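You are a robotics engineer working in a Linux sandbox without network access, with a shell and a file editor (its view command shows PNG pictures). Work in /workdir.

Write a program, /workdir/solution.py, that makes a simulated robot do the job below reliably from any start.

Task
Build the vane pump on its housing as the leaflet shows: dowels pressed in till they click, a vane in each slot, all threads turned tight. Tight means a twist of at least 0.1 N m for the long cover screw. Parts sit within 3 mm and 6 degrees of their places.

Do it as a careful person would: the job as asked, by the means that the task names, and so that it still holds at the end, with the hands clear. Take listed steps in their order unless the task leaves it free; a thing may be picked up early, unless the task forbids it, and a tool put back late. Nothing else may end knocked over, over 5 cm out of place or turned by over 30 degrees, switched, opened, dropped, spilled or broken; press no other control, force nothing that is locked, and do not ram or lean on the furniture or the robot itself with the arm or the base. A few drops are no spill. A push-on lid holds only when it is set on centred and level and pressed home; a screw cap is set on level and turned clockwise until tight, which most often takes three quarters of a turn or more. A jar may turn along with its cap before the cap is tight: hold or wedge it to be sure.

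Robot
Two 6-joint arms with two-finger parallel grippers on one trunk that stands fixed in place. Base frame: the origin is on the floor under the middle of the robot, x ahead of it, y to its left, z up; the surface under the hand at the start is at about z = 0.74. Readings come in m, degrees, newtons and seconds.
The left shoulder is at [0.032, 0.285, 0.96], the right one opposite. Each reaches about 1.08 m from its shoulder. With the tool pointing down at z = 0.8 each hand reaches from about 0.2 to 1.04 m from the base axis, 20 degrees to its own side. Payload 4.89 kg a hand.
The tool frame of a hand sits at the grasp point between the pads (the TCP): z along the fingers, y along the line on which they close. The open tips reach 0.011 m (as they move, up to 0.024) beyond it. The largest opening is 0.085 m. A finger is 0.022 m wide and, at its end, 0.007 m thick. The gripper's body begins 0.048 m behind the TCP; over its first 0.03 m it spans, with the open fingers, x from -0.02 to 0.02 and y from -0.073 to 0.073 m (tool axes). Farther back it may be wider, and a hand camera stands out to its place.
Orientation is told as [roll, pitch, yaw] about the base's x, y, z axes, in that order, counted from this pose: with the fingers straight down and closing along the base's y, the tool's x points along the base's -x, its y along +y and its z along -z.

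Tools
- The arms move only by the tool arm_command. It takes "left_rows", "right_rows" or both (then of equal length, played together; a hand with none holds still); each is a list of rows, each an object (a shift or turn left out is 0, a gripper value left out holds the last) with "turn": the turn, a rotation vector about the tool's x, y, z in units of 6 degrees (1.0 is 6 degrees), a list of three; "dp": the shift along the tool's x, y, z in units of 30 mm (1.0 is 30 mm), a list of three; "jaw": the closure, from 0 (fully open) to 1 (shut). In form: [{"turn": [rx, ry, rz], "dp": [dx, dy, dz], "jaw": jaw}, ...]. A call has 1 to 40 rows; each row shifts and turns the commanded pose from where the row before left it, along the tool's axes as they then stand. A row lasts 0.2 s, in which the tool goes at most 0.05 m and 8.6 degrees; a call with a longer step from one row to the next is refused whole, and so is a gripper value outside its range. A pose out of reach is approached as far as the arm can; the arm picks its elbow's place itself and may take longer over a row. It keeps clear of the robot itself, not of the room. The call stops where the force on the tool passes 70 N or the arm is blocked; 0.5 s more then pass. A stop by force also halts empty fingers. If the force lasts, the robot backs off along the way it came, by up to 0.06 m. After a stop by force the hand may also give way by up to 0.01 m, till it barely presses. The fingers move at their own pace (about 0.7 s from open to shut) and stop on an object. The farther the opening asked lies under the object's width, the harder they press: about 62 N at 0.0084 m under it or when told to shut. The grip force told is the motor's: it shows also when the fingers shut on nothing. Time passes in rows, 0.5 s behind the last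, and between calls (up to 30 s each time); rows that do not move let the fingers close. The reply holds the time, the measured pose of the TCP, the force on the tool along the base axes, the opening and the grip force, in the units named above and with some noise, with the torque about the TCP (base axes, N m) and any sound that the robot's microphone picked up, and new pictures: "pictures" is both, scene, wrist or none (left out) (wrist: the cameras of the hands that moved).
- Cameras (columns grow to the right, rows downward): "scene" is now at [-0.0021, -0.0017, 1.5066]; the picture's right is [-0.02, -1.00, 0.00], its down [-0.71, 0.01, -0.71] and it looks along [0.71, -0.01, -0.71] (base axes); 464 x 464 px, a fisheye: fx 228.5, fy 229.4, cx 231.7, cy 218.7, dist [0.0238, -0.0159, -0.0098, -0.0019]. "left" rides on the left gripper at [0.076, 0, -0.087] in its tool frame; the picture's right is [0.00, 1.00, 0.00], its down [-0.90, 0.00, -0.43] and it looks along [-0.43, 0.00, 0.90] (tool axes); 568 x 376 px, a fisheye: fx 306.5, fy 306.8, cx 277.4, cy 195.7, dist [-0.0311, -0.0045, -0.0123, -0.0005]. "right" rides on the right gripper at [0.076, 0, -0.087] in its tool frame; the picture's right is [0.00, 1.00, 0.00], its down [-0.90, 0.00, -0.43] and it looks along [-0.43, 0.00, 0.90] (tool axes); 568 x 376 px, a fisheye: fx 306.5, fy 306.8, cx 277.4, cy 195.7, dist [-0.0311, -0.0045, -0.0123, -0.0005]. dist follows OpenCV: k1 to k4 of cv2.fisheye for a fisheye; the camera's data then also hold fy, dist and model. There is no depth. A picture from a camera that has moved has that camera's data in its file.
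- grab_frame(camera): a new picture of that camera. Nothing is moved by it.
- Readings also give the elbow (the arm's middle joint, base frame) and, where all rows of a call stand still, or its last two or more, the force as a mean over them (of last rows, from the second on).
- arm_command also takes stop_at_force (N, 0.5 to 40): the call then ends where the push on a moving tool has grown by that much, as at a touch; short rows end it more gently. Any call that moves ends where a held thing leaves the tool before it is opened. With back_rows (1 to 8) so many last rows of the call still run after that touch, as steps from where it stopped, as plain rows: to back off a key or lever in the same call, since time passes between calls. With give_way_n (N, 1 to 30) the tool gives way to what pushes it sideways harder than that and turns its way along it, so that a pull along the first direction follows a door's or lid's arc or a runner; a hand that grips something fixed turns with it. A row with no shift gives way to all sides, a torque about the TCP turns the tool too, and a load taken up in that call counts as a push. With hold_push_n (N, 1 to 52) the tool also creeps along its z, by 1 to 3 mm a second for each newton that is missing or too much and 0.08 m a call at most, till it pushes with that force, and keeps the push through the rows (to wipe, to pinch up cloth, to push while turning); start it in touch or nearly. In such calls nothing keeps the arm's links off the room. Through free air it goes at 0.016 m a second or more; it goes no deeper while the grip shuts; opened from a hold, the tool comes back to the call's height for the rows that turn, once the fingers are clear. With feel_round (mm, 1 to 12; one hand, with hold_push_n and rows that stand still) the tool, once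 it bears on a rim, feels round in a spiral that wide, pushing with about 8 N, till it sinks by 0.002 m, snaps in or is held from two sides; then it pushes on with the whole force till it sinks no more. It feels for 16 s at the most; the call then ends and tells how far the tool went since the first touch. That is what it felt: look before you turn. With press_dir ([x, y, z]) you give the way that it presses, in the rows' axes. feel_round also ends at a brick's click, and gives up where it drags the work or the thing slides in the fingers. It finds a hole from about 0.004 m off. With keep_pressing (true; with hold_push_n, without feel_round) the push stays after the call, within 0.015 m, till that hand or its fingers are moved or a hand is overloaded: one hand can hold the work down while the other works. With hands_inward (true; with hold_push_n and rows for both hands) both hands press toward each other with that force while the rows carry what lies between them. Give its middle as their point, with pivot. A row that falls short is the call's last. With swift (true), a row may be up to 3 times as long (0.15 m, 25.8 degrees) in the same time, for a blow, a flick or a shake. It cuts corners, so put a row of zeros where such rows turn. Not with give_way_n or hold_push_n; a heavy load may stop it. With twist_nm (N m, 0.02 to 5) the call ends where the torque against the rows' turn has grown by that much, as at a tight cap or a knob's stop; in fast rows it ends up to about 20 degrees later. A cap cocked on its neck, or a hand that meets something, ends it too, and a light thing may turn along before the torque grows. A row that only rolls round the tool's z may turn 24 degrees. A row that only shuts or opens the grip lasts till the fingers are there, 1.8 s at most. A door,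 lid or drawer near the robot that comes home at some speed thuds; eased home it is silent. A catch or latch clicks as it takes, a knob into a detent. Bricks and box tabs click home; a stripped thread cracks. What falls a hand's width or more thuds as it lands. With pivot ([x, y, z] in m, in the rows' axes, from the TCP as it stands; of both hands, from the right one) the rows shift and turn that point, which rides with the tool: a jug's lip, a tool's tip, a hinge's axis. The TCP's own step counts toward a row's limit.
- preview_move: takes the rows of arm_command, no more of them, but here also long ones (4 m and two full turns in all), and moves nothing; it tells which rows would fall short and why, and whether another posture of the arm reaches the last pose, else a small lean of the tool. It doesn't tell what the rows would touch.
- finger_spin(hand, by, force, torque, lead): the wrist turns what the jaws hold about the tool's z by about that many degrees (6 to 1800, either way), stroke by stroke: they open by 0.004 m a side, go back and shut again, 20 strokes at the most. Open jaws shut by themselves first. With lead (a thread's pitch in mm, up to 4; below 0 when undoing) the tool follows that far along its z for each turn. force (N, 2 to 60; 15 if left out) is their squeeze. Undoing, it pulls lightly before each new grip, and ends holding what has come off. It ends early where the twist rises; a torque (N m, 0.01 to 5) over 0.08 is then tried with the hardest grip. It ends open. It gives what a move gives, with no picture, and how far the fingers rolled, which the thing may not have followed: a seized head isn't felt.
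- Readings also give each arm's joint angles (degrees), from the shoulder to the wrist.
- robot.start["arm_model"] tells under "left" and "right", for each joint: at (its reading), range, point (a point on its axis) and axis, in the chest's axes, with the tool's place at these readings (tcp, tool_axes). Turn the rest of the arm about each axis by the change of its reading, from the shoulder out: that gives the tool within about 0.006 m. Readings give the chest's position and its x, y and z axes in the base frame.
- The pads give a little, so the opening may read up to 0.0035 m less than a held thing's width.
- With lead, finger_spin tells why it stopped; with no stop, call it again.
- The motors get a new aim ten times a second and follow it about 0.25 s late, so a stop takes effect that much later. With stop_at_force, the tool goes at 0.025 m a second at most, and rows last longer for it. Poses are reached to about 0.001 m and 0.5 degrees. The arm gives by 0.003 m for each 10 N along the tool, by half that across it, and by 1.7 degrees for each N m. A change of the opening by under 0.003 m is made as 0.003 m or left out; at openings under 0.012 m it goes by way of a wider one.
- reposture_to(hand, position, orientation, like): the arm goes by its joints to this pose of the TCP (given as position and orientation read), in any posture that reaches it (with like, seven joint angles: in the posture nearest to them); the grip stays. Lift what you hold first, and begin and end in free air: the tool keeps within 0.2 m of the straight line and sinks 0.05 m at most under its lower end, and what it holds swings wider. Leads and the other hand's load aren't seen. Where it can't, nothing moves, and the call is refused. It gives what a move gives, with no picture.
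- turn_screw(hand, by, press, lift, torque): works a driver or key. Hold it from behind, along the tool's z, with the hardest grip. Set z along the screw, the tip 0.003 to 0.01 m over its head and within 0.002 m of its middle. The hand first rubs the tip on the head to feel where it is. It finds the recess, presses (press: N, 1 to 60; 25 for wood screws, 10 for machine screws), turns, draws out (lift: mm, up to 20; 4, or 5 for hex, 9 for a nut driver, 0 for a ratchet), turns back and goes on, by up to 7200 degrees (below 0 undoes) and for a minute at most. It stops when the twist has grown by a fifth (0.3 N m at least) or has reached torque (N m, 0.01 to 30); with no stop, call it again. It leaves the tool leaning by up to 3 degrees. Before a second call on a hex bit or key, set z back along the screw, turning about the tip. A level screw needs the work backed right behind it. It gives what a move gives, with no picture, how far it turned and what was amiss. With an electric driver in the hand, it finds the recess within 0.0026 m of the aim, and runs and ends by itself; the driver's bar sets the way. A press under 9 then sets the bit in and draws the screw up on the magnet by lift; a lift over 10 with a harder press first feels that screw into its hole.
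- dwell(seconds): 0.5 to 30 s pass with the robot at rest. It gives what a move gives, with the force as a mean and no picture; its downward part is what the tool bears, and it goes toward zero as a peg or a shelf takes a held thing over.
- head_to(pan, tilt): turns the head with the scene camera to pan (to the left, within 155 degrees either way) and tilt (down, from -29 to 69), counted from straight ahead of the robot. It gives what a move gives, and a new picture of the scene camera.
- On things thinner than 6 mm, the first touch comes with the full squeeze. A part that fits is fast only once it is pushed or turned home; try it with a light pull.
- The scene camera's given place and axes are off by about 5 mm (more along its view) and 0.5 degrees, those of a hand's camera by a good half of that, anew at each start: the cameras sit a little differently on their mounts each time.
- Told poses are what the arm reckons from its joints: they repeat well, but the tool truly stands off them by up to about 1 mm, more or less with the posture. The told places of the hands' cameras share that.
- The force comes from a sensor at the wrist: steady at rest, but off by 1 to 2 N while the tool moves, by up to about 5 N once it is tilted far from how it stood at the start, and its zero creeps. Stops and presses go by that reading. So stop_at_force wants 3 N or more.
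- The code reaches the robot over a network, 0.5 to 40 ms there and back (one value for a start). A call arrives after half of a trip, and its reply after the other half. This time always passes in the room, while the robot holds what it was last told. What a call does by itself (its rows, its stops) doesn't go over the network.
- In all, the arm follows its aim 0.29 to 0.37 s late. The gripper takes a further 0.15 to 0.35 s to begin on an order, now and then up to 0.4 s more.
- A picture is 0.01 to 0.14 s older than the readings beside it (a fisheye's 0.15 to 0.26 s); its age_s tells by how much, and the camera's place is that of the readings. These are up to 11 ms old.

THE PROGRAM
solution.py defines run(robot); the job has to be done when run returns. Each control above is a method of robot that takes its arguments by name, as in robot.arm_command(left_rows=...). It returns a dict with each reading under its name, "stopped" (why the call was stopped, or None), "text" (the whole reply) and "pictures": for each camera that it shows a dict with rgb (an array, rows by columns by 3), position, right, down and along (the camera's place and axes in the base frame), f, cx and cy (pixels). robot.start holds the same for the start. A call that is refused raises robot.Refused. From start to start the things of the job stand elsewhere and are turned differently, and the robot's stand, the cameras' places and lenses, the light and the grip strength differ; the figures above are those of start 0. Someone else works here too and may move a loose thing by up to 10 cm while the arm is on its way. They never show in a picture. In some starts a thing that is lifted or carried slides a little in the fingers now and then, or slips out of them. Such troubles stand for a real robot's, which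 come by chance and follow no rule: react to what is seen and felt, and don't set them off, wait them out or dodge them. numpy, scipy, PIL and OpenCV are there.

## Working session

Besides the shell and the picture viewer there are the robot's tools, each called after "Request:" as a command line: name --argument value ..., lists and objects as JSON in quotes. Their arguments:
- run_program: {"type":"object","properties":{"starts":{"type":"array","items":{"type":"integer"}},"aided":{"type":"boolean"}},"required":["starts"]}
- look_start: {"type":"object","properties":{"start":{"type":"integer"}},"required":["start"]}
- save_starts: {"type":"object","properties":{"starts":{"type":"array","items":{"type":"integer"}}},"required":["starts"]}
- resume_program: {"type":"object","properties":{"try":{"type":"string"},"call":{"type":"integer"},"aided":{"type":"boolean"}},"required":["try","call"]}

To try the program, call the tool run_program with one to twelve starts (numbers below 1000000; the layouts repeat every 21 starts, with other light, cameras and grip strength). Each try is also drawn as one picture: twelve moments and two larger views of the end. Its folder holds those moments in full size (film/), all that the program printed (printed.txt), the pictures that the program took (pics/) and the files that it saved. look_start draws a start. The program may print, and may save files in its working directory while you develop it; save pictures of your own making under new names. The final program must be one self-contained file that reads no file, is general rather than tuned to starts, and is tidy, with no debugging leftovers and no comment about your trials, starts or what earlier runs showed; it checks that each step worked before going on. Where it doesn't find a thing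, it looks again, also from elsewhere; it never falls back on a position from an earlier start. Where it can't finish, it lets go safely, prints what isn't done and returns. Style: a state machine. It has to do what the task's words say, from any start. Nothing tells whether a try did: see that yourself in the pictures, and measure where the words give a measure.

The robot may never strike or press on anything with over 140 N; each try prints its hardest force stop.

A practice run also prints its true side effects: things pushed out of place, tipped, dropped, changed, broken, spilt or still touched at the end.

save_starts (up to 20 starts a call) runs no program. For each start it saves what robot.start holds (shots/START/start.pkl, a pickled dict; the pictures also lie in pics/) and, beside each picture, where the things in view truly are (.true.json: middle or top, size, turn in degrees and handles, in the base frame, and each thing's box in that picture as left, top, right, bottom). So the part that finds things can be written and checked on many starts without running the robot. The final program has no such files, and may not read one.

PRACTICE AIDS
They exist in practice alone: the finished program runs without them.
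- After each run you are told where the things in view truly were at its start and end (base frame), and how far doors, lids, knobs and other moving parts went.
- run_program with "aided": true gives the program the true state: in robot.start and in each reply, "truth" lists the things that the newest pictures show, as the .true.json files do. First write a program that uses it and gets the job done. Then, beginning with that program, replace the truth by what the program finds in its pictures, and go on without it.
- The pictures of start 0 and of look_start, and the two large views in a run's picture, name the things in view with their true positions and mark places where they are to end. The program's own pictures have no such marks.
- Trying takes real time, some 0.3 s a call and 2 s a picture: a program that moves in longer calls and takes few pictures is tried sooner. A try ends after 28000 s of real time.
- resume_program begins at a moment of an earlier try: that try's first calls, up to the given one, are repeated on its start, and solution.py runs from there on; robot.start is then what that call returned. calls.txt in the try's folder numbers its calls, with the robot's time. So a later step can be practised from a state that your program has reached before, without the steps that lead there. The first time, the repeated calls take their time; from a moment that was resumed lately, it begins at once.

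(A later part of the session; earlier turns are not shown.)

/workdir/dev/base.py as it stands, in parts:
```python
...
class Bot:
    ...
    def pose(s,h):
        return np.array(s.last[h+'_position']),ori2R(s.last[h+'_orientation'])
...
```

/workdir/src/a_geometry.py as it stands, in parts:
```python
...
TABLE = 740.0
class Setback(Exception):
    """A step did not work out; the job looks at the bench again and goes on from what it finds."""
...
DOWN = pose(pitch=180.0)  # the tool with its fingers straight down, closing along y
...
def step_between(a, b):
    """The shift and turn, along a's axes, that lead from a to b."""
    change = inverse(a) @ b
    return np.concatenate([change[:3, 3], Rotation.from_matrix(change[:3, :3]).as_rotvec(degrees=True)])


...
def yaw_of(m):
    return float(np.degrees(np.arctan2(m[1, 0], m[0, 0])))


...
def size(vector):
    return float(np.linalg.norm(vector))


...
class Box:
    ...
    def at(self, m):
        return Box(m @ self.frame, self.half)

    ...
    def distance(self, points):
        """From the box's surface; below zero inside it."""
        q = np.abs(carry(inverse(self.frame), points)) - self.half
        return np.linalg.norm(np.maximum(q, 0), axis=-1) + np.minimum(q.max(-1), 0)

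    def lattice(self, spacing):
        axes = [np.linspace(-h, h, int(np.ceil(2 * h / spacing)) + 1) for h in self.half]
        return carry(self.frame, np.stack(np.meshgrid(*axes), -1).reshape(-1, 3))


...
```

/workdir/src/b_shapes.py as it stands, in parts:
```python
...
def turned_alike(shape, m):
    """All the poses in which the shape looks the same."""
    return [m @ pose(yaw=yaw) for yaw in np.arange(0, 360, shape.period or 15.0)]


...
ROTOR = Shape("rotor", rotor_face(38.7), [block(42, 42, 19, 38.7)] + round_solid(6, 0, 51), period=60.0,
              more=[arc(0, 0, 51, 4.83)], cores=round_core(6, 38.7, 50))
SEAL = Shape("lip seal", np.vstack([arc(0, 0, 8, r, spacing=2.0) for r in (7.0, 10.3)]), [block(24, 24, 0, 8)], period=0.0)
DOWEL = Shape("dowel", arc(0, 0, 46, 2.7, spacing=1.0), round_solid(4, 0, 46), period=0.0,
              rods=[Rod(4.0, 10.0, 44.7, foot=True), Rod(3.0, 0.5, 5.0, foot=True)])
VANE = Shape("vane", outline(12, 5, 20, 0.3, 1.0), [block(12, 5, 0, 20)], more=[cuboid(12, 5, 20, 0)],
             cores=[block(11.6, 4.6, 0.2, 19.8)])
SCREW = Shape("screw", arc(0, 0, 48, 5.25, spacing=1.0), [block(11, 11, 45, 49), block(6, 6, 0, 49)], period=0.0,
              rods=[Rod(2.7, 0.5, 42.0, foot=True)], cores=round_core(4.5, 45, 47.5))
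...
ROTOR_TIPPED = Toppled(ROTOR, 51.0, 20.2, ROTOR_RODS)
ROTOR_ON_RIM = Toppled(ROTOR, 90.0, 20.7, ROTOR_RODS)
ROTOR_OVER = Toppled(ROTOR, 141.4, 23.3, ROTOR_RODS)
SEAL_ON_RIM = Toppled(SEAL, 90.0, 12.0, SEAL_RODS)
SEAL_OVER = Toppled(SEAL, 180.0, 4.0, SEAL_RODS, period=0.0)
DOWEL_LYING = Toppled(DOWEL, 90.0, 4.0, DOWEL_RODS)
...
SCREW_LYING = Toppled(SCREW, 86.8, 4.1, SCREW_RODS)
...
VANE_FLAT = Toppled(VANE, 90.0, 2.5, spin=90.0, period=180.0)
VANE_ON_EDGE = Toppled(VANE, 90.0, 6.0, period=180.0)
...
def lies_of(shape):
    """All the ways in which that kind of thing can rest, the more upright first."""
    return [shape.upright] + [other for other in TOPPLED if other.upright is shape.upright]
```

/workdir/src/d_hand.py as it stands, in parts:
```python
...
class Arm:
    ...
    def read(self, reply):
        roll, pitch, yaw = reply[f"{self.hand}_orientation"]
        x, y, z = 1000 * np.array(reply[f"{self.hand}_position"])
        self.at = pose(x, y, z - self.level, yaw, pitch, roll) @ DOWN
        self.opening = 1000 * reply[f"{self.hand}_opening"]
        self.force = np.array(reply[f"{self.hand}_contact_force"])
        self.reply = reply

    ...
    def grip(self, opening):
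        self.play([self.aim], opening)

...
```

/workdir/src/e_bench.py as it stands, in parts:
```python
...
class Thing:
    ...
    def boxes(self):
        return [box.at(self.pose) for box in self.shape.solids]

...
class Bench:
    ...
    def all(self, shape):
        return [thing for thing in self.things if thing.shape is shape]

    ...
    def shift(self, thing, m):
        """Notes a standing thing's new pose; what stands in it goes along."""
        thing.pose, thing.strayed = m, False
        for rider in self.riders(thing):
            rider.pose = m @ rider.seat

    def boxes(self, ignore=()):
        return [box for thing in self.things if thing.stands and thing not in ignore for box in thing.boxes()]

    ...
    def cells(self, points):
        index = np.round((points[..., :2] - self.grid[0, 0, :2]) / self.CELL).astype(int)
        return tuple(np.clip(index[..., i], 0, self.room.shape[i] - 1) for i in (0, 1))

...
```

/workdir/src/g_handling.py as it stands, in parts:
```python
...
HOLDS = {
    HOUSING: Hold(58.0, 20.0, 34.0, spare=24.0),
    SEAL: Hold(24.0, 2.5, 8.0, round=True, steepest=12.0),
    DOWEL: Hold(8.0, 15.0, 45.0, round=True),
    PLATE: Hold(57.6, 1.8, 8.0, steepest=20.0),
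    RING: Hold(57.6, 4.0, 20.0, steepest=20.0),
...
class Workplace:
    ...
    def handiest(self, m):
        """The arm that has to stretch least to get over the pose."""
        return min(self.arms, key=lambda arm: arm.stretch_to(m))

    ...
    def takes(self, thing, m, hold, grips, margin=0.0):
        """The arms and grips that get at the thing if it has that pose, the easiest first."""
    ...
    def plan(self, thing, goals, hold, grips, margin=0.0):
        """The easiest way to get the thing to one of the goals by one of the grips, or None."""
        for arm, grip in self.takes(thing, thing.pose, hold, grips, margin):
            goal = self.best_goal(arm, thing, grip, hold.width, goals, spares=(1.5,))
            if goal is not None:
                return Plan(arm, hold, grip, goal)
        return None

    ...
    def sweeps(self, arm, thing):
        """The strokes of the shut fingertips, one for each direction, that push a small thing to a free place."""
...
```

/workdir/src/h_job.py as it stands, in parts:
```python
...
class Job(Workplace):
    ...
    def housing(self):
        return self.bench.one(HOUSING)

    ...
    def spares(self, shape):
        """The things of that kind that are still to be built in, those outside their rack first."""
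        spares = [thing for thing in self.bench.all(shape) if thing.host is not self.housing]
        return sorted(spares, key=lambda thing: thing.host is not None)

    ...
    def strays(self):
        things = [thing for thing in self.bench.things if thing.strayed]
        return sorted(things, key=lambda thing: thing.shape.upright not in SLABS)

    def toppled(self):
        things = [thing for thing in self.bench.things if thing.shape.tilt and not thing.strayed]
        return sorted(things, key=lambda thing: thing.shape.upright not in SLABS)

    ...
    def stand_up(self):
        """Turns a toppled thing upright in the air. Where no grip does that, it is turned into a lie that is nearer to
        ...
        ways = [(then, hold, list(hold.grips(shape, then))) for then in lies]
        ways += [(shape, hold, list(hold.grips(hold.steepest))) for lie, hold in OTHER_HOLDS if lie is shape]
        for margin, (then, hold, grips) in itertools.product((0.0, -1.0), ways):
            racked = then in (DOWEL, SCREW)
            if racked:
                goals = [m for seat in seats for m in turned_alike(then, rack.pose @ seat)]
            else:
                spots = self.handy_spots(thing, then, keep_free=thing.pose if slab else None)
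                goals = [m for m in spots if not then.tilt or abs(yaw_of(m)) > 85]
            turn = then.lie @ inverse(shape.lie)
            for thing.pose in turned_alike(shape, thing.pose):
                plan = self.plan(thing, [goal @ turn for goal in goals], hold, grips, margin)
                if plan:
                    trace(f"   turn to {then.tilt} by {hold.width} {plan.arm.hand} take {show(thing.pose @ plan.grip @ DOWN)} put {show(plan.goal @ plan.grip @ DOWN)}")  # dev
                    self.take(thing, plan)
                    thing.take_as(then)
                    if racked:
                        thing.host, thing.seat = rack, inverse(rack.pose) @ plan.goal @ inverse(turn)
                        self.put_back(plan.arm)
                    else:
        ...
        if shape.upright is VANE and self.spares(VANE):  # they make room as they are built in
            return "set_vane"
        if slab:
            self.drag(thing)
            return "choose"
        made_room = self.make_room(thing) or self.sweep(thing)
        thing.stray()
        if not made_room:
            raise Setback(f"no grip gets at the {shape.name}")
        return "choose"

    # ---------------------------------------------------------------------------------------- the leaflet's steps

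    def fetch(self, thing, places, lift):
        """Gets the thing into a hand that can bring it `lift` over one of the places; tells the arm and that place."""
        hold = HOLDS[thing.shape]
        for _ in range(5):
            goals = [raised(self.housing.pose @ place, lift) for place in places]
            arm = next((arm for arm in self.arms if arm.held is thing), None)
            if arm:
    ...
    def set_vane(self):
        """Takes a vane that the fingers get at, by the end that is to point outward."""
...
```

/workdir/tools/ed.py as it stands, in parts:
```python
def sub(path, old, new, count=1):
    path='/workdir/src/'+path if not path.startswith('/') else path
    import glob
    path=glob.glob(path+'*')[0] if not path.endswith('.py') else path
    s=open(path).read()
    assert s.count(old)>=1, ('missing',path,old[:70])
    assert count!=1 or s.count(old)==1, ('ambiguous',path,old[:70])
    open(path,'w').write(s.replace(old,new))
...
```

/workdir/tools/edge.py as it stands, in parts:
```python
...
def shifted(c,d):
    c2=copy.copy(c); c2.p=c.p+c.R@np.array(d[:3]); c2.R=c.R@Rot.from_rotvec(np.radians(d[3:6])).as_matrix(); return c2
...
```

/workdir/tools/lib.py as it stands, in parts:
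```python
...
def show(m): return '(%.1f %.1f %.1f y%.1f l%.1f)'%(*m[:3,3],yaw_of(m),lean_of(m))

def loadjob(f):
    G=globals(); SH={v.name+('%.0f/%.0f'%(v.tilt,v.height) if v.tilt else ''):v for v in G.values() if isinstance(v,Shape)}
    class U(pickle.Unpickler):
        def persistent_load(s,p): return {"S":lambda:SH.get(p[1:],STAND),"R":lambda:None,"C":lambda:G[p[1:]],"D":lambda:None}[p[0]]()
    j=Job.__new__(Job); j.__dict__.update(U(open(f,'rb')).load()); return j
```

```bash
cd /workdir && sed -n 1,239p src/d_hand.py; sed -n 420,534p src/h_job.py
```

```text
# ------------------------------------------------------------------------------------------- the hand and the arm

FULL_OPENING = 85.2
UPPER_ARM, FOREARM = 425.0, 392.0
LONGEST_STRETCH = 808.0  # from the shoulder to the wrist, with the elbow still a little bent


def tip_reach(opening):
    """How far the fingertips stand out beyond the TCP."""
    return -32.5 + float(np.sqrt(57.15 ** 2 - (opening / 2 - 6) ** 2))


SHUT_TIPS = np.array([(x, y, tip_reach(0)) for x in (-11, 11) for y in (-7, 7)])  # their corners


def fingers(opening, margin=0.0):
    """The fingers and their links as boxes in the tool's frame."""
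    h, tip, m = opening / 2, tip_reach(opening), margin
    parts = []
    for side in (-1, 1):
        parts += [Box.spanning((-11 - m, 11 + m), (side * (h - m), side * (h + 7 + m)), (tip - 38, tip + m)),
                  Box.spanning((-7 - m, 7 + m), (side * h, side * (h + 14 + m)), (tip - 45, tip - 9 + m)),
                  Box.spanning((-19, 19), (side * (h - m), side * (h + 18)), (tip - 70, tip - 47 + m)),
                  Box.spanning((-10, 10), (side * h, side * (h + 35)), (tip - 70, tip - 44 + m)),
                  Box.spanning((-10, 10), (side * h * 0.6, side * min(h + 52, 73)), (-80, tip - 57))]
    return parts + [Box.spanning((-20, 20), (-40, 40), (-80, -50))]


def hand_balls(opening):
    """The hand as balls (x, y, z, radius) in the tool's frame."""
    h, tip = opening / 2, tip_reach(opening)
    balls = [(80, 0, -100, 30), (45, 0, -112, 26), (0, 0, -110, 44), (0, 0, -150, 44), (0, 0, -195, 44)]
    balls += [(-49, y, z, 7) for y in (-13, 0, 13) for z in (-86, -99, -112)]  # the block across from the camera
    along = np.arange(0, 46, 4.5)  # so closely that no pin gets in between
    for side in (-1, 1):
        balls += [(x, side * (h + y), tip - z, 1.5) for x in (-11, -4, 4, 11) for y in (0.5, 7) for z in along[:-2]]
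        balls += [(x, side * (h + y), tip - z, 1.5) for x in (-7, 7) for y in (0.5, 7) for z in along[-2:]]
        balls += [(x, side * (h + 14), tip - z, 1.5) for x in (-7, 0, 7) for z in along[2:]]
        balls += [(0, side * (h + 16), tip - 62, 23), (0, side * min(h + 36, 56), -72, 22), (0, side * 18, -78, 30),
                  (0, side * min(h + 33, 60), -48, 13)]
    return np.array(balls, float)


def jaw_balls(opening):
    """The room between the pads as balls: whatever is there gets gripped."""
    places = itertools.product(np.linspace(-10, 10, 6), np.arange(-opening / 2, opening / 2, 3.0), (0.5, 10, 20))
    return np.array([(x, y, tip_reach(opening) - back, 1.0) for x, y, back in places])


@dataclass
class Posture:
    """How an arm stands to bring its tool to a pose."""
    stretch: float
    heading: float
    twist: float  # of the last joint
    balls: np.ndarray

    @staticmethod
    def of(side, tool):
        shoulder = np.array([60.0, 420.0 * side, 960.0])
        hand = tool[:3, 3] - 242 * tool[:3, 2]
        x, y, _ = hand - shoulder
        heading = np.arctan2(y, x) + side * np.arcsin(134 / max(np.hypot(x, y), 140))
        ahead, across = np.array([np.cos(heading), np.sin(heading), 0]), np.array([-np.sin(heading), np.cos(heading), 0])
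        link = np.cross(tool[:3, 2], across)
        link /= size(link)
        wrist = hand - 100 * link
        outer = wrist + 127 * side * across
        along, up = (wrist - shoulder) @ ahead, wrist[2] - shoulder[2]
        stretch = float(np.hypot(along, up))
        lift = np.arctan2(up, along) + np.arccos(min((stretch ** 2 + UPPER_ARM ** 2 - FOREARM ** 2)
                                                     / (2 * stretch * UPPER_ARM), 1.0))
        elbow = shoulder + UPPER_ARM * (np.cos(lift) * ahead + (0, 0, np.sin(lift)))
        centres = np.vstack([np.linspace(hand, wrist, 4), np.linspace(wrist, outer, 4), np.linspace(outer, elbow, 10)])
        twist = np.degrees(np.arctan2(-tool[:3, 1] @ link, -tool[:3, 0] @ link))
        radii = np.where(np.linalg.norm(centres - outer, axis=1) < 1, 72.0, 60.0)  # the forearm's end is its thickest
        return Posture(stretch, float(np.degrees(heading)), float(twist), np.c_[centres, radii])

    @property
    def possible(self):
        return self.stretch < LONGEST_STRETCH and abs(self.twist) < 165


def backed(tool, distance):
    return nudged(tool, (0.0, 0.0, -distance, 0.0, 0.0, 0.0))


class Arm:
    """One arm with its gripper and camera, moved by poses instead of rows."""

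    def __init__(self, robot, hand):
        self.robot, self.hand = robot, hand
        self.side = 1 if hand == "left" else -1
        self.mount = np.zeros(6)  # how the camera sits off its told place
        self.level = 0.0  # how far the told heights lie over the true ones
        self.calibrated = False
        self.held = None
        self.clicks = 0
        self.read(robot.start)
        self.take_aim()
        self.camera = inverse(self.at) @ told_place(robot.start["pictures"][hand])

    def read(self, reply):
        roll, pitch, yaw = reply[f"{self.hand}_orientation"]
        x, y, z = 1000 * np.array(reply[f"{self.hand}_position"])
        self.at = pose(x, y, z - self.level, yaw, pitch, roll) @ DOWN
        self.opening = 1000 * reply[f"{self.hand}_opening"]
        self.force = np.array(reply[f"{self.hand}_contact_force"])
        self.reply = reply

    def take_aim(self):
        """After a stop the arm aims about where it stands; the next landings tell more exactly where."""
        self.aim, self.landings = self.at, 1

    def posture(self, tool):
        return Posture.of(self.side, tool)

    def upright_at(self, m):
        """The tool's easiest pose over that one: pointing down, with the wrist not turned."""
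        over = pose(*m[:2, 3], TABLE + 100)
        return over @ pose(yaw=self.posture(over @ DOWN).heading) @ DOWN

    def stretch_to(self, m):
        return self.posture(pose(*m[:2, 3], TABLE + 100) @ DOWN).stretch

    def between(self, a, b, stride=40.0, turn=7.0):
        """Poses along a straight way, turning the way that keeps the last joint off its stops."""
        tilts, yaws = [], []
        for m in (a, b):
            axis = np.cross((0, 0, -1), m[:3, 2])
            tilts.append(axis / (size(axis) + 1e-12) * np.degrees(np.arccos(np.clip(-m[2, 2], -1, 1))))
            upright = Rotation.from_rotvec(-tilts[-1], degrees=True).as_matrix() @ m[:3, :3] @ DOWN[:3, :3]
            heading = self.posture(m).heading
            yaws.append(heading + wrapped(yaw_of(upright) - heading))
        count = int(max(size(b[:3, 3] - a[:3, 3]) / stride, np.hypot(size(tilts[1] - tilts[0]), yaws[1] - yaws[0]) / turn))
        way = []
        for t in np.linspace(0, 1, count + 2)[1:]:
            m = nudged(pose(*(a[:3, 3] + t * (b[:3, 3] - a[:3, 3]))), (0, 0, 0, *(tilts[0] + t * (tilts[1] - tilts[0]))))
            way.append(m @ pose(yaw=yaws[0] + t * (yaws[1] - yaws[0])) @ DOWN)
        return way

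    def play(self, way, opening=None, **options):
        """Runs through the poses, a row for each. False if the robot stopped on the way."""
        rows = []
        for m in way:
            step = step_between(self.aim, m)
            rows.append({"dp": (step[:3] / 30).tolist(), "turn": (step[3:] / 6).tolist()})
            self.aim = m
        if opening is not None:
            rows[0]["jaw"] = float(np.clip(1 - opening / FULL_OPENING, 0, 1))
        for first in range(0, len(rows), 40):
            if not self.take_note(self.robot.arm_command(**{f"{self.hand}_rows": rows[first:first + 40]}, **options)):
                return False
        return True

    def take_note(self, reply):
        """Reads the reply to a move. False if the move was stopped."""
        self.read(reply)
        self.clicks += len(re.findall(r"heard:.*(?:snap|click)", reply["text"]))
        if reply["stopped"]:
            self.take_aim()
        if self.held and (reply[f"{self.hand}_gripper_force"] < 3 or self.opening < 1):
            lost, self.held = self.held, None
            lost.pose = self.at @ inverse(lost.grip)
            lost.stray()
            raise Setback(f"the {lost.shape.name} has left the fingers")
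        return not reply["stopped"]

    def move(self, *stops, opening=None, stride=40.0):
        """Goes through free air by way of the poses."""
        way = []
        for stop in stops:
            way += self.between(way[-1] if way else self.aim, stop, stride) + [stop]
        if not self.play(way + way[-1:] * 2, opening):  # the still rows let the arm come to rest before a picture
            if "left the tool" in self.reply["stopped"]:  # late word of a loss that is already known
                return self.move(*stops, opening=opening, stride=stride)
            raise Setback(f"the {self.hand} arm was stopped: {self.reply['stopped']}")
        self.landings = 1 if size(self.aim[:3, 3] - self.at[:3, 3]) > 1.5 else self.landings + 1
        self.aim = nudged(self.aim, step_between(self.aim, self.at) / self.landings)

    def settle(self, target, within=0.3, tries=6):
        """Lands on the pose anew till the fingertips, or the foot of what they hold, lie close to their place."""
        tip = inverse(self.held.grip)[:3, 3] if self.held else (0, 0, 25)

        def miss():
            return size((carry(self.at, tip) - carry(target, tip))[:2])

        if size(step_between(self.aim, target)) > 0.3:
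            self.move(raised(target, 4.0), target)
        for attempt in range(tries):
            if miss() < within * (1 + attempt / tries):
                break
            self.move(shifted(target, (2.5 * np.cos(2.4 * attempt), 2.5 * np.sin(2.4 * attempt), 4.0)), target)
        trace(f"   settle {attempt} miss {miss():.2f} {np.round(step_between(target, self.at), 2)}")  # dev

    def feel(self, shift, force=5.0, stride=3.0):
        """Shifts the tool till it touches something. False if it went all the way without."""
        start, landings, way = self.aim, self.landings, np.array(shift) / size(shift)
        if self.play(self.between(start, shifted(start, shift), stride), stop_at_force=force):
            return False
        self.aim, self.landings = shifted(start, way * ((self.at[:3, 3] - start[:3, 3]) @ way)), min(landings, 4)
        return True

    def press(self, force, feel_round=None):
        """Pushes down with that force, giving way to the sides or feeling round for a hole, and eases off again."""
        down = (-self.aim[2, :3]).tolist()
        options = {"feel_round": feel_round} if feel_round else {"give_way_n": 2}
        self.play([self.aim] * 8, hold_push_n=force, press_dir=down, **options)
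        self.play([self.aim] * 8, hold_push_n=2, press_dir=down, give_way_n=1)
        self.take_aim()

    def push_to_click(self, most=56.0):
        """Pushes down with the fingertips till a click, or up to the force `most`, and lets up again. The arm bends
        sideways under the load, so each step first makes up for that."""
        start, tip, clicks = self.aim, (0, 0, tip_reach(self.opening)), self.clicks
        touched, unloaded = carry(self.at, tip), self.force
        for _ in range(16):
            step = 0.8 * (touched - carry(self.at, tip)) + 0.1 * (self.force - unloaded)
            step[2] = -3.2
            if not self.play([shifted(self.aim, step / 2)] + [shifted(self.aim, step)] * 3):
                break
            trace(f"      push {np.round(carry(self.at, tip) - touched, 1)} {self.force}")  # dev
            if self.clicks > clicks or self.force[2] > most:
                break
        self.move(raised(start, 3.0), stride=5.0)

    def grip(self, opening):
        self.play([self.aim], opening)

    def correct_level(self, error):
        self.level += error
        self.aim = raised(self.aim, -error)
        self.read(self.reply)

    def look(self):
        picture = self.robot.grab_frame(camera=self.hand)["pictures"][self.hand]
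        return View(picture, self.at @ self.camera, self.mount, [box.at(self.at) for box in fingers(self.opening, 1.5)])
        self.over(arm, self.housing.pose @ place)  # dev
        dowel.fast = arm.clicks > clicks
        self.leave(arm, place)
        return "choose"

    def press_dowel(self):
        dowel = next(dowel for dowel in self.built(DOWEL) if not dowel.fast)
        arm = min(self.arms, key=lambda arm: apart(arm.at, dowel.pose))
        if apart(arm.at, dowel.pose) > 20:
            self.sight_pump(arm, arm.upright_at(dowel.pose))
        top, clicks = carry(dowel.pose, (0, 0, 46)), arm.clicks
        self.touch(arm, top, 12.0)
        arm.push_to_click()
        dowel.fast = arm.clicks > clicks or abs(self.touch(arm, top, 6.0)) < 1.0
        arm.move(raised(arm.aim, 30))
        if not dowel.fast:
            raise Setback("the dowel has not clicked")
        return "choose"

    def set_layer(self, shape, height, entry):
        arm = self.build_in(self.spares(shape)[0], turned_alike(shape, pose(0, 0, height)), entry)
        self.sight_pump(arm, arm.aim)
        return "choose"

    def set_plate(self):
        return self.set_layer(PLATE, 34.0, 36.0)

    def set_ring(self):
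        return self.set_layer(RING, 42.0, 28.0)

    def set_rotor(self):
        arm = self.build_in(self.spares(ROTOR)[0], turned_alike(ROTOR, pose(0, 0, 23)), 20.0)
        self.sight_rotor(arm, self.sight_pump(arm, arm.aim))
        return "choose"

    def sight_rotor(self, arm, view):
        """Measures how the rotor stands in the pump."""
        rotor = self.bench.one(ROTOR)
        boxes = self.in_the_way(arm, self.housing, *self.built())
        match = fit([view], ROTOR, rotor.pose, (1, 1, 0.3, 0.05, 0.05, 10), (4, 3, 2, 1.5), boxes)
        trace(f"   rotor {np.round(step_between(rotor.pose, match.pose), 2)} {match.support:.2f}")  # dev
        if match.support < 0.5:
            raise Setback("the rotor does not sit in its place")
        rotor.pose = pose(*match.pose[:2, 3], rotor.pose[2, 3], yaw_of(match.pose))
        rotor.seat = inverse(self.housing.pose) @ rotor.pose

    def free_slots(self):
        slots = [m @ pose(15.0, 0, 19) for m in turned_alike(ROTOR, self.bench.one(ROTOR).seat)]
        return [slot for slot in slots if all(apart(slot, vane.seat) > 7 for vane in self.built(VANE))]

    def set_vane(self):
        """Takes a vane that the fingers get at, by the end that is to point outward."""
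        hold, goals = HOLDS[VANE], [raised(self.housing.pose @ slot, 10) for slot in self.free_slots()]
        for steepest, vane, _ in itertools.product((1.0, hold.steepest), self.spares(VANE), range(2)):
            if self.plan(vane, goals, hold, hold.grips(steepest)):
                break
            vane.pose = vane.pose @ pose(yaw=180)
            vane.seat = vane.seat @ pose(yaw=180) if vane.host else None
        arm = self.build_in(vane, self.free_slots(), 20.0, rest=10.0, force=5.0)
        if slot_is_empty(self.sight_pump(arm, arm.aim), vane.pose):
            vane.stray()
            raise Setback("the vane is not in its slot")
        return "choose"

    def set_cover(self):
        return self.set_layer(COVER, 62.0, 12.0)

    def set_screw(self):
        """Stands a screw on its thread. One that jams on the way down is let go and nudged the rest of the way."""
        screw = self.spares(SCREW)[0]
        x, y = SCREW_HOLES[len(self.built(SCREW))]
        arm, place = self.bring(screw, turned_alike(SCREW, pose(x, y, 27)), 45.0, lift=7.0)
        left = self.lower(arm, self.housing.pose @ place, 45.0, 7.0, 6.0)
        self.leave(arm, place)
        if left > 9.0:
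            if self.touch(arm, carry(screw.pose, (0, 0, 55)), left) > 3.0:
                arm.press(15)
            arm.move(raised(arm.aim, 30))
        return "choose"

    def tighten(self):
        """Runs a screw down with the electric driver till its clutch clicks."""
        screw = next(screw for screw in self.built(SCREW) if not screw.fast)
        places = [screw.seat @ pose(0, 0, 49, yaw) for yaw in range(0, 360, 15)]
        arm, place = self.bring(self.bench.one(DRIVER), places, 12.0, lift=12.0)
        head = self.housing.pose @ place
        for attempt in range(10):
            arm.settle(raised(shifted(head, spiral(attempt, 2.0)), 12.5) @ arm.held.grip, within=0.8)
            clicks = arm.clicks
            arm.take_note(self.robot.turn_screw(hand=arm.hand, by=3600, press=10, lift=4, torque=0.2))
            arm.take_aim()
            self.check_grip(arm, self.look(arm))
            screw.fast = self.over(arm, head) < 0.0 and arm.clicks > clicks
            arm.move(backed(arm.aim, 30), stride=15.0)
            if screw.fast:
                return "choose"
        raise Setback("the screw does not get tight")

    def return_driver(self):
        """Puts the driver back. It spins freely in its stand, so it may have to be taken and set anew."""
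        driver, stand = self.bench.one(DRIVER), self.bench.one(STAND)
        arm, _ = self.fetch(driver, [inverse(self.housing.pose) @ stand.pose @ driver.seat], 0.0)
        self.put_back(arm)
        self.locate(arm, driver, self.look(arm), within=10.0)
        if not self.driver_is_back():
            raise Setback("the driver has turned in its stand")
        return "choose"

    def driver_is_back(self):
        driver = self.bench.one(DRIVER)
        return driver.stands and abs(step_between(self.bench.one(STAND).pose, driver.pose)[5]) < 20


def run(robot):
    Job(robot).run()
```

```bash
cd /workdir && cat > tools/t78.py <<'E'
exec(open('tools/lib.py').read())
import time
f=sorted(glob.glob('runs/068_start71/snap_*set_vane.pkl'))[-1]
j=loadjob(f)
print(f,[(t.shape.name,show(t.pose)) for t in j.bench.things if t.host is None])
class Stop(Exception): pass
def take(thing,plan):
    print('   plan',plan.arm.hand,'take',show(thing.pose@plan.grip@DOWN),'put',show(plan.goal@plan.grip@DOWN),'goal',show(plan.goal@thing.shape.lie)); raise Stop
j.take=take
v=j.spares(VANE)[0]
for x,y in ((840,-20),(840,60),(780,-200)):
  for yaw in (0,180,30,60,90,120,150):
    v.host=None; v.shape=VANE_ON_EDGE; v.pose=pose(x,y,TABLE,yaw)
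    t=time.time(); print(x,y,yaw,end='')
    try: print(j.stand_up())
    except Stop: pass
E
OMP_NUM_THREADS=1 timeout 500 python tools/t78.py 2>&1 | tail -30 | cut -c1-420
```

```text
runs/068_start71/snap_0352_set_vane.pkl [('housing', '(688.9 -51.2 740.0 y-94.3 l0.0)'), ('cover', '(946.6 -184.0 740.0 y63.3 l0.0)'), ('dowel rack', '(870.0 270.5 740.0 y90.1 l0.0)'), ('vane rack', '(859.8 -219.9 740.0 y89.7 l0.0)'), ('screw rack', '(870.4 -349.7 740.0 y90.0 l0.0)'), ("driver's stand", '(848.9 -469.3 740.0 y0.0 l0.0)')]
840 -20 0   plan right take (835.0 -20.0 765.5 y-0.0 l0.0) put (815.7 -22.5 765.5 y30.0 l0.0) goal (828.7 -15.0 746.0 y-150.0 l90.0)
840 -20 180   plan right take (845.0 -20.0 765.5 y-0.0 l0.0) put (820.0 -15.0 765.5 y90.0 l0.0) goal (820.0 -30.0 746.0 y90.0 l90.0)
840 -20 30   plan right take (835.7 -22.5 765.5 y30.0 l0.0) put (815.7 -22.5 765.5 y30.0 l0.0) goal (828.7 -15.0 746.0 y-150.0 l90.0)
840 -20 60   plan right take (831.5 -34.7 764.9 y-120.0 l52.0) put (810.6 -36.3 767.0 y60.0 l38.0) goal (820.0 -20.0 740.0 y60.0 l0.0)
840 -20 90   plan left take (840.0 -3.0 764.9 y90.0 l52.0) put (803.7 -10.6 767.0 y-30.0 l38.0) goal (820.0 -20.0 740.0 y-30.0 l0.0)
840 -20 120   plan left take (831.5 -5.3 764.9 y120.0 l52.0) put (803.7 -10.6 767.0 y-30.0 l38.0) goal (820.0 -20.0 740.0 y-30.0 l0.0)
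840 -20 150   plan right take (844.3 -22.5 765.5 y-30.0 l0.0) put (820.0 -15.0 765.5 y90.0 l0.0) goal (820.0 -30.0 746.0 y90.0 l90.0)
840 60 0   plan left take (835.0 60.0 765.5 y-0.0 l0.0) put (815.7 62.5 765.5 y-30.0 l0.0) goal (828.7 55.0 746.0 y150.0 l90.0)
840 60 180   plan left take (845.0 60.0 765.5 y-0.0 l0.0) put (820.0 55.0 765.5 y-90.0 l0.0) goal (820.0 70.0 746.0 y-90.0 l90.0)
840 60 30   plan left take (835.7 57.5 765.5 y30.0 l0.0) put (815.7 62.5 765.5 y-30.0 l0.0) goal (828.7 55.0 746.0 y150.0 l90.0)
840 60 60   plan left take (831.5 45.3 764.9 y-120.0 l52.0) put (803.7 69.4 767.0 y-30.0 l38.0) goal (820.0 60.0 740.0 y-30.0 l0.0)
840 60 90   plan left take (840.0 77.0 764.9 y90.0 l52.0) put (803.7 69.4 767.0 y-30.0 l38.0) goal (820.0 60.0 740.0 y-30.0 l0.0)
840 60 120   plan left take (831.5 74.7 764.9 y120.0 l52.0) put (803.7 69.4 767.0 y-30.0 l38.0) goal (820.0 60.0 740.0 y-30.0 l0.0)
840 60 150   plan left take (844.3 57.5 765.5 y-30.0 l0.0) put (820.0 55.0 765.5 y-90.0 l0.0) goal (820.0 70.0 746.0 y-90.0 l90.0)
780 -200 0   plan left take (763.0 -200.0 764.9 y180.0 l52.0) put (723.7 -190.6 767.0 y-30.0 l38.0) goal (740.0 -200.0 740.0 y-30.0 l0.0)
780 -200 180   plan left take (763.0 -200.0 764.9 y180.0 l52.0) put (723.7 -190.6 767.0 y-30.0 l38.0) goal (740.0 -200.0 740.0 y-30.0 l0.0)
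780 -200 30   plan right take (765.3 -208.5 764.9 y-150.0 l52.0) put (721.1 -220.0 767.0 y0.0 l38.0) goal (740.0 -220.0 740.0 y0.0 l0.0)
780 -200 60   plan right take (771.5 -214.7 764.9 y-120.0 l52.0) put (721.1 -220.0 767.0 y0.0 l38.0) goal (740.0 -220.0 740.0 y0.0 l0.0)
780 -200 90   plan right take (780.0 -183.0 764.9 y90.0 l52.0) put (721.1 -220.0 767.0 y0.0 l38.0) goal (740.0 -220.0 740.0 y0.0 l0.0)
780 -200 120   plan right take (782.5 -204.3 765.5 y-60.0 l0.0) put (740.0 -195.0 765.5 y90.0 l0.0) goal (740.0 -210.0 746.0 y90.0 l90.0)
780 -200 150   plan right take (765.3 -191.5 764.9 y150.0 l52.0) put (721.1 -220.0 767.0 y0.0 l38.0) goal (740.0 -220.0 740.0 y0.0 l0.0)
```

```bash
cd /workdir && cat > tools/t79.py <<'E'
exec(open('tools/lib.py').read())
import time,collections
part=int(sys.argv[1]); budget=float(sys.argv[2]); only=sys.argv[3:] 
runs=sorted(glob.glob('runs/06[6-9]_start*')+glob.glob('runs/07[1-4]_start*'))
KINDS={'vane':(VANE,'set_vane',(VANE_FLAT,VANE_ON_EDGE)),'screw':(SCREW,'set_screw',(SCREW_LYING,)),'dowel':(DOWEL,'set_dowel',(DOWEL_LYING,)),
       'seal':(SEAL,'set_seal',(SEAL_ON_RIM,SEAL_OVER)),'rotor':(ROTOR,'set_rotor',(ROTOR_TIPPED,ROTOR_ON_RIM,ROTOR_OVER))}
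t0=time.time(); res=collections.Counter(); n=0
while time.time()-t0<budget:
    rng=np.random.default_rng(1000*part+n); n+=1
    name=(only or list(KINDS))[n%len(only or KINDS)]; kind,state,lies=KINDS[name]
    fs=sorted(glob.glob(runs[rng.integers(len(runs))]+f'/snap_*_{state}.pkl'))
    if not fs: continue
    j=loadjob(fs[-1])
    if j.strays() or j.toppled() or any(a.held for a in j.arms) or not j.spares(kind): continue
    th=j.spares(kind)[0]
    for o in j.spares(kind)[1:]:
        if kind is VANE: j.bench.things.remove(o)
    lie=lies[rng.integers(len(lies))]
    for _ in range(50):
        s=rng.uniform(); p=th.pose[:2,3]*s+(1-s)*j.housing.pose[:2,3]+rng.normal(0,45,2)
        m=pose(*p,TABLE,rng.uniform(-180,180))
        pts=np.vstack([b.at(m).lattice(4.0) for b in lie.solids])
        if min(b.distance(pts).min() for b in j.bench.boxes([th]))>0.5 and j.bench.top[j.bench.cells(pts)].min()>10: break
    else: continue
    th.host=None; th.shape=lie; th.pose=m
    log=[]
    def take(thing,plan): thing.grip=plan.grip; thing.hold=plan.hold; plan.arm.held=thing; log.append(plan.arm.hand[0])
    def down(arm,goal):
        t=arm.held; t.grip=None; t.host=None; arm.held=None; j.bench.shift(t,goal); log.append(f'{t.shape.name[-5:]}{t.shape.tilt:.0f}({goal[0,3]:.0f},{goal[1,3]:.0f},{yaw_of(goal):.0f})')
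    def back(arm):
        t=arm.held; t.grip=None; arm.held=None; j.bench.shift(t,t.host.pose@t.seat); log.append('rack')
    def sweep(thing):
        arm=j.handiest(thing.pose); ways=list(itertools.islice(j.sweeps(arm,thing),5))
        if not ways or thing.drags>4: log.append('nosweep'); return False
        start,stroke=ways[2*thing.drags%len(ways)]; thing.drags+=1; thing.pose=shifted(thing.pose,stroke*0.8); log.append('sweep'); return True
    def drag(thing): log.append('drag'); raise Setback('drag')
    j.take,j.set_down,j.put_back,j.sweep,j.drag=take,down,back,sweep,drag
    t1=time.time(); out='loop'
    for step in range(7):
        try: r=j.stand_up()
        except Setback as e: out='stuck'; break
        th.strayed=False
        if not th.shape.tilt: out='ok'; break
    res[name,out]+=1
    if out!='ok' or step>2 or 'sweep' in log: print(out,n-1,fs[-1][5:],lie.tilt,show(m),' '.join(log),'%.0fs'%(time.time()-t1),flush=True)
print(sorted(res.items()))
E
(OMP_NUM_THREADS=1 timeout 400 python tools/t79.py 0 200 > /tmp/c0.txt 2>&1 &) ; OMP_NUM_THREADS=1 timeout 400 python tools/t79.py 1 200 > /tmp/c1.txt 2>&1; sleep 15; cat /tmp/c0.txt /tmp/c1.txt | cut -c1-260
```

```text
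ok 102 068_start68/snap_0107_set_seal.pkl 90.0 (976.1 105.2 740.0 y66.6 l0.0) sweep l  seal0(840,400,-90) 3s
[(('dowel', 'ok'), 34), (('rotor', 'ok'), 32), (('screw', 'ok'), 30), (('seal', 'ok'), 31), (('vane', 'ok'), 32)]
ok 67 066_start54/snap_0085_set_seal.pkl 180.0 (987.9 4.0 740.0 y11.6 l0.0) l rotor0(840,20,30) l  seal180(800,120,-90) l  seal90(800,120,-90) r  seal0(820,140,-30) 8s
stuck 96 068_start72/snap_0134_set_dowel.pkl 90.0 (1037.5 255.5 740.0 y43.8 l0.0) sweep nosweep 8s
[(('dowel', 'ok'), 30), (('dowel', 'stuck'), 1), (('rotor', 'ok'), 30), (('screw', 'ok'), 32), (('seal', 'ok'), 26), (('vane', 'ok'), 32)]
```

```bash
cd /workdir && cat tools/ed.py && python - <<'E'
exec(open('tools/ed.py').read())
sub('h','''                goals = [m for m in spots if not then.tilt or abs(yaw_of(m)) > 85]
''','''                goals = [m for m in spots if not then.tilt or abs(yaw_of(m)) > 85]
                if then.tilt and not slab:
                    goals = self.better_lies(thing, then, spots) or goals
''')
sub('h','''            raise Setback(f"no grip gets at the {shape.name}")
        return "choose"
''','''            raise Setback(f"no grip gets at the {shape.name}")
        return "choose"

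    def better_lies(self, thing, shape, spots):
        """Those of the spots where a grip that turns it more upright gets at the thing, if it lies there as that shape."""
        hold = HOLDS[shape.like]
        grips = [grip for then in lies_of(shape) if then.tilt < shape.like.tilt for grip in hold.grips(shape.like, then)]
        present = turned_alike(shape, thing.pose) if shape.like is thing.shape.like else []
        spots = [m for m in spots if all(size(step_between(m, other)) > 25 for other in present)]
        return [m for m in spots if any(any(self.takes(thing, alike, hold, grips, 2.0)) for alike in turned_alike(shape, m))]
''')
E
awk 'length>124{print FILENAME": "FNR}' src/*.py | head; grep -n "like" src/b_shapes.py | head; OMP_NUM_THREADS=1 timeout 500 python tools/t78.py 2>&1 | tail -21 | cut -c1-220
```

```text
def sub(path, old, new, count=1):
    path='/workdir/src/'+path if not path.startswith('/') else path
    import glob
    path=glob.glob(path+'*')[0] if not path.endswith('.py') else path
    s=open(path).read()
    assert s.count(old)>=1, ('missing',path,old[:70])
    assert count!=1 or s.count(old)==1, ('ambiguous',path,old[:70])
    open(path,'w').write(s.replace(old,new))
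def between(path, a, b, new):
    import glob
    path=glob.glob('/workdir/src/'+path+'*')[0]
    s=open(path).read(); i=s.index(a); j=s.index(b,i+1) if b else len(s)
    open(path,'w').write(s[:i]+new+s[j:])
src/f_finding.py: 95
src/g_handling.py: 192
src/g_handling.py: 270
src/g_handling.py: 291
src/g_handling.py: 552
src/g_handling.py: 568
src/g_handling.py: 569
src/h_job.py: 136
src/h_job.py: 318
src/h_job.py: 346
129:        self.like = self  # the lie that it is handled like
135:def turned_alike(shape, m):
840 -20 0   plan right take (835.0 -20.0 765.5 y-0.0 l0.0) put (815.7 -22.5 765.5 y30.0 l0.0) goal (828.7 -15.0 746.0 y-150.0 l90.0)
840 -20 180   plan right take (845.0 -20.0 765.5 y-0.0 l0.0) put (820.0 -15.0 765.5 y90.0 l0.0) goal (820.0 -30.0 746.0 y90.0 l90.0)
840 -20 30   plan right take (835.7 -22.5 765.5 y30.0 l0.0) put (815.7 -22.5 765.5 y30.0 l0.0) goal (828.7 -15.0 746.0 y-150.0 l90.0)
840 -20 60   plan right take (831.5 -34.7 764.9 y-120.0 l52.0) put (810.6 -36.3 767.0 y60.0 l38.0) goal (820.0 -20.0 740.0 y60.0 l0.0)
840 -20 90   plan left take (840.0 -3.0 764.9 y90.0 l52.0) put (803.7 -10.6 767.0 y-30.0 l38.0) goal (820.0 -20.0 740.0 y-30.0 l0.0)
840 -20 120   plan left take (831.5 -5.3 764.9 y120.0 l52.0) put (803.7 -10.6 767.0 y-30.0 l38.0) goal (820.0 -20.0 740.0 y-30.0 l0.0)
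840 -20 150   plan right take (844.3 -22.5 765.5 y-30.0 l0.0) put (820.0 -15.0 765.5 y90.0 l0.0) goal (820.0 -30.0 746.0 y90.0 l90.0)
840 60 0   plan left take (835.0 60.0 765.5 y-0.0 l0.0) put (815.7 62.5 765.5 y-30.0 l0.0) goal (828.7 55.0 746.0 y150.0 l90.0)
840 60 180   plan left take (845.0 60.0 765.5 y-0.0 l0.0) put (820.0 55.0 765.5 y-90.0 l0.0) goal (820.0 70.0 746.0 y-90.0 l90.0)
840 60 30   plan left take (835.7 57.5 765.5 y30.0 l0.0) put (815.7 62.5 765.5 y-30.0 l0.0) goal (828.7 55.0 746.0 y150.0 l90.0)
840 60 60   plan left take (831.5 45.3 764.9 y-120.0 l52.0) put (803.7 69.4 767.0 y-30.0 l38.0) goal (820.0 60.0 740.0 y-30.0 l0.0)
840 60 90   plan left take (840.0 77.0 764.9 y90.0 l52.0) put (803.7 69.4 767.0 y-30.0 l38.0) goal (820.0 60.0 740.0 y-30.0 l0.0)
840 60 120   plan left take (831.5 74.7 764.9 y120.0 l52.0) put (803.7 69.4 767.0 y-30.0 l38.0) goal (820.0 60.0 740.0 y-30.0 l0.0)
840 60 150   plan left take (844.3 57.5 765.5 y-30.0 l0.0) put (820.0 55.0 765.5 y-90.0 l0.0) goal (820.0 70.0 746.0 y-90.0 l90.0)
780 -200 0   plan left take (763.0 -200.0 764.9 y180.0 l52.0) put (723.7 -190.6 767.0 y-30.0 l38.0) goal (740.0 -200.0 740.0 y-30.0 l0.0)
780 -200 180   plan left take (763.0 -200.0 764.9 y180.0 l52.0) put (723.7 -190.6 767.0 y-30.0 l38.0) goal (740.0 -200.0 740.0 y-30.0 l0.0)
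780 -200 30   plan right take (765.3 -208.5 764.9 y-150.0 l52.0) put (721.1 -220.0 767.0 y0.0 l38.0) goal (740.0 -220.0 740.0 y0.0 l0.0)
780 -200 60   plan right take (771.5 -214.7 764.9 y-120.0 l52.0) put (721.1 -220.0 767.0 y0.0 l38.0) goal (740.0 -220.0 740.0 y0.0 l0.0)
780 -200 90   plan right take (780.0 -183.0 764.9 y90.0 l52.0) put (721.1 -220.0 767.0 y0.0 l38.0) goal (740.0 -220.0 740.0 y0.0 l0.0)
780 -200 120   plan right take (782.5 -204.3 765.5 y-60.0 l0.0) put (740.0 -195.0 765.5 y90.0 l0.0) goal (740.0 -210.0 746.0 y90.0 l90.0)
780 -200 150   plan right take (765.3 -191.5 764.9 y150.0 l52.0) put (721.1 -220.0 767.0 y0.0 l38.0) goal (740.0 -220.0 740.0 y0.0 l0.0)
```

```bash
cd /workdir && cat > tools/t80.py <<'E'
exec(open('tools/lib.py').read())
for fixed in (0,1):
  for start in ((840,-20,30),(840,-19,28),(840,-20,0),(835,-10,20)):
    j=loadjob(sorted(glob.glob('runs/068_start71/snap_*set_vane.pkl'))[-1])
    j.bench.shift(j.housing,pose(700.3,-49,TABLE,90))
    if not fixed: j.better_lies=lambda *a:[]
    th=j.spares(VANE)[0]; th.host=None; th.shape=VANE_ON_EDGE; th.pose=pose(*start[:2],TABLE,start[2]); log=[]
    def take(thing,plan): thing.grip=plan.grip; thing.hold=plan.hold; plan.arm.held=thing; log.append(plan.arm.hand[0])
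    def down(arm,goal):
        t=arm.held; t.grip=None; t.host=None; arm.held=None; j.bench.shift(t,goal); log.append(f'{t.shape.tilt:.0f}({goal[0,3]:.0f},{goal[1,3]:.0f},{yaw_of(goal):.0f})')
    j.take,j.set_down=take,down
    for step in range(5):
        j.stand_up(); th.strayed=False
        if not th.shape.tilt: break
    print(fixed,start,' '.join(log))
E
OMP_NUM_THREADS=1 timeout 500 python tools/t80.py 2>&1 | tail -21 | cut -c1-220
```

```text
0 (840, -20, 30) r 90(840,-20,-150) r 90(820,-20,90) l 0(820,-40,-30)
0 (840, -19, 28) r 90(840,-20,-150) r 90(820,-20,90) l 0(820,-40,-30)
0 (840, -20, 0) r 90(840,-20,-150) r 90(820,-20,90) l 0(820,-40,-30)
0 (835, -10, 20) r 90(840,-20,-150) r 90(820,-20,90) l 0(820,-40,-30)
1 (840, -20, 30) r 90(840,-20,-150) r 90(820,-20,90) l 0(820,-40,-30)
1 (840, -19, 28) r 90(840,-20,-150) r 90(820,-20,90) l 0(820,-40,-30)
1 (840, -20, 0) r 90(840,-20,-150) r 90(820,-20,90) l 0(820,-40,-30)
1 (835, -10, 20) r 90(840,-20,-150) r 90(820,-20,90) l 0(820,-40,-30)
```

```bash
cd /workdir && python - <<'E'
exec(open('tools/ed.py').read())
sub('h','''        return [m for m in spots if any(any(self.takes(thing, alike, hold, grips, 2.0)) for alike in turned_alike(shape, m))]
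''','''        return [m for m in spots if any(any(self.takes(thing, alike, hold, grips)) for alike in turned_alike(shape, m))]
''')
s=open('tools/t80.py').read()
s=s.replace("j.stand_up(); th.strayed=False","j.stand_up(); th.strayed=False; th.pose=pose(*th.pose[:3,3],yaw_of(th.pose)%180)")
open('tools/t80.py','w').write(s)
s=open('tools/t79.py').read()
s=s.replace("        th.strayed=False\n","        th.strayed=False\n        if th.shape.tilt: th.pose=pose(*(th.pose[:3,3]+(*rng.normal(0,1,2),0)),(yaw_of(th.pose)%(th.shape.period or 360))+rng.normal(0,2))\n")
s=s.replace("    th=j.spares(kind)[0]\n","    th=j.spares(kind)[0]\n    import os\n    if os.environ.get('OLD'): j.better_lies=lambda *a:[]\n")
open('tools/t79.py','w').write(s)
E
OMP_NUM_THREADS=1 timeout 500 python tools/t80.py 2>&1 | tail -21 | cut -c1-220
(OLD=1 OMP_NUM_THREADS=1 timeout 400 python tools/t79.py 2 150 vane > /tmp/c0.txt 2>&1 &) ; OMP_NUM_THREADS=1 timeout 400 python tools/t79.py 2 150 vane > /tmp/c1.txt 2>&1; sleep 8; cat /tmp/c0.txt | cut -c1-230; echo NEW; cat /tmp/c1.txt | cut -c1-230
```

```text
0 (840, -20, 30) r 90(840,-20,-150) r 90(840,-20,-150) r 90(840,-20,-150) r 90(840,-20,-150) r 90(840,-20,-150)
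0 (840, -19, 28) r 90(840,-20,-150) r 90(840,-20,-150) r 90(840,-20,-150) r 90(840,-20,-150) r 90(840,-20,-150)
0 (840, -20, 0) r 90(840,-20,-150) r 90(840,-20,-150) r 90(840,-20,-150) r 90(840,-20,-150) r 90(840,-20,-150)
0 (835, -10, 20) r 90(840,-20,-150) r 90(840,-20,-150) r 90(840,-20,-150) r 90(840,-20,-150) r 90(840,-20,-150)
1 (840, -20, 30) r 90(840,-20,-120) r 0(820,-20,60)
1 (840, -19, 28) r 90(840,-20,-120) r 0(820,-20,60)
1 (840, -20, 0) r 90(840,-20,-120) r 0(820,-20,60)
1 (835, -10, 20) r 90(840,-20,-120) r 0(820,-20,60)
ok 1 066_start50/snap_0482_set_vane.pkl 90.0 (816.3 -146.4 740.0 y-24.5 l0.0) r  vane90(840,-80,180) r  vane90(840,-80,180) r  vane90(840,-80,180) r  vane90(840,-60,-150) l vane0(840,-60,30) 4s
loop 5 068_start64/snap_0373_set_vane.pkl 90.0 (811.3 -118.9 740.0 y-174.0 l0.0) r  vane90(820,-20,-150) r  vane90(820,-20,-150) r  vane90(820,-20,-150) r  vane90(820,0,-150) r  vane90(820,0,-150) r  vane90(820,20,-150) l  vane90(
ok 18 068_start64/snap_0373_set_vane.pkl 90.0 (707.9 -128.0 740.0 y-130.0 l0.0) r  vane90(820,0,-150) r  vane90(820,0,-150) r  vane90(820,0,-150) r  vane90(820,20,-150) l  vane90(820,20,150) l vane0(820,20,-30) 6s
ok 29 067_start54/snap_0467_set_vane.pkl 90.0 (814.8 14.1 740.0 y16.5 l0.0) r  vane90(840,20,-150) l  vane90(840,20,150) l  vane90(840,20,-90) l vane0(840,20,-30) 3s
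ok 60 066_start60/snap_0565_set_vane.pkl 90.0 (932.8 -163.4 740.0 y-102.9 l0.0) sweep sweep sweep sweep r  vane90(760,-220,90) r vane0(760,-240,0) 31s
ok 64 068_start68/snap_0459_set_vane.pkl 90.0 (920.4 -288.3 740.0 y-141.9 l0.0) sweep r vane0(800,-300,0) 9s
loop 71 068_start65/snap_0401_set_vane.pkl 90.0 (798.1 -67.0 740.0 y-75.1 l0.0) r  vane90(820,60,180) l  vane90(840,80,180) l  vane90(840,80,180) l  vane90(860,80,180) l  vane90(860,100,180) l  vane90(860,120,180) l  vane90(860,14
ok 72 068_start75/snap_0359_set_vane.pkl 90.0 (800.4 -16.9 740.0 y33.7 l0.0) r  vane90(840,20,-150) r  vane90(840,40,-150) l  vane90(840,20,150) l  vane90(840,20,-90) l vane0(840,20,150) 4s
loop 85 068_start74/snap_0321_set_vane.pkl 90.0 (737.3 -154.7 740.0 y-43.8 l0.0) r  vane90(840,-80,180) r  vane90(840,-60,-150) r  vane90(840,-60,-150) r  vane90(840,-60,-150) r  vane90(840,-60,-150) r  vane90(840,-40,-150) r  van
loop 99 068_start69/snap_0326_set_vane.pkl 90.0 (824.9 -129.8 740.0 y-51.2 l0.0) r  vane90(840,-20,-150) r  vane90(840,-20,-150) r  vane90(840,-20,-150) r  vane90(840,-20,-150) r  vane90(840,-20,-150) r  vane90(840,-20,-150) r  va
ok 100 074_start86/snap_0413_set_vane.pkl 90.0 (867.0 -151.7 740.0 y-165.4 l0.0) sweep r vane0(720,-260,-30) 10s
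[(('vane', 'loop'), 4), (('vane', 'ok'), 85)]
NEW
ok 60 066_start60/snap_0565_set_vane.pkl 90.0 (932.8 -163.4 740.0 y-102.9 l0.0) sweep sweep sweep sweep r  vane90(760,-220,90) r vane0(760,-240,0) 45s
ok 64 068_start68/snap_0459_set_vane.pkl 90.0 (920.4 -288.3 740.0 y-141.9 l0.0) sweep r vane0(800,-300,0) 11s
[(('vane', 'ok'), 63)]
```

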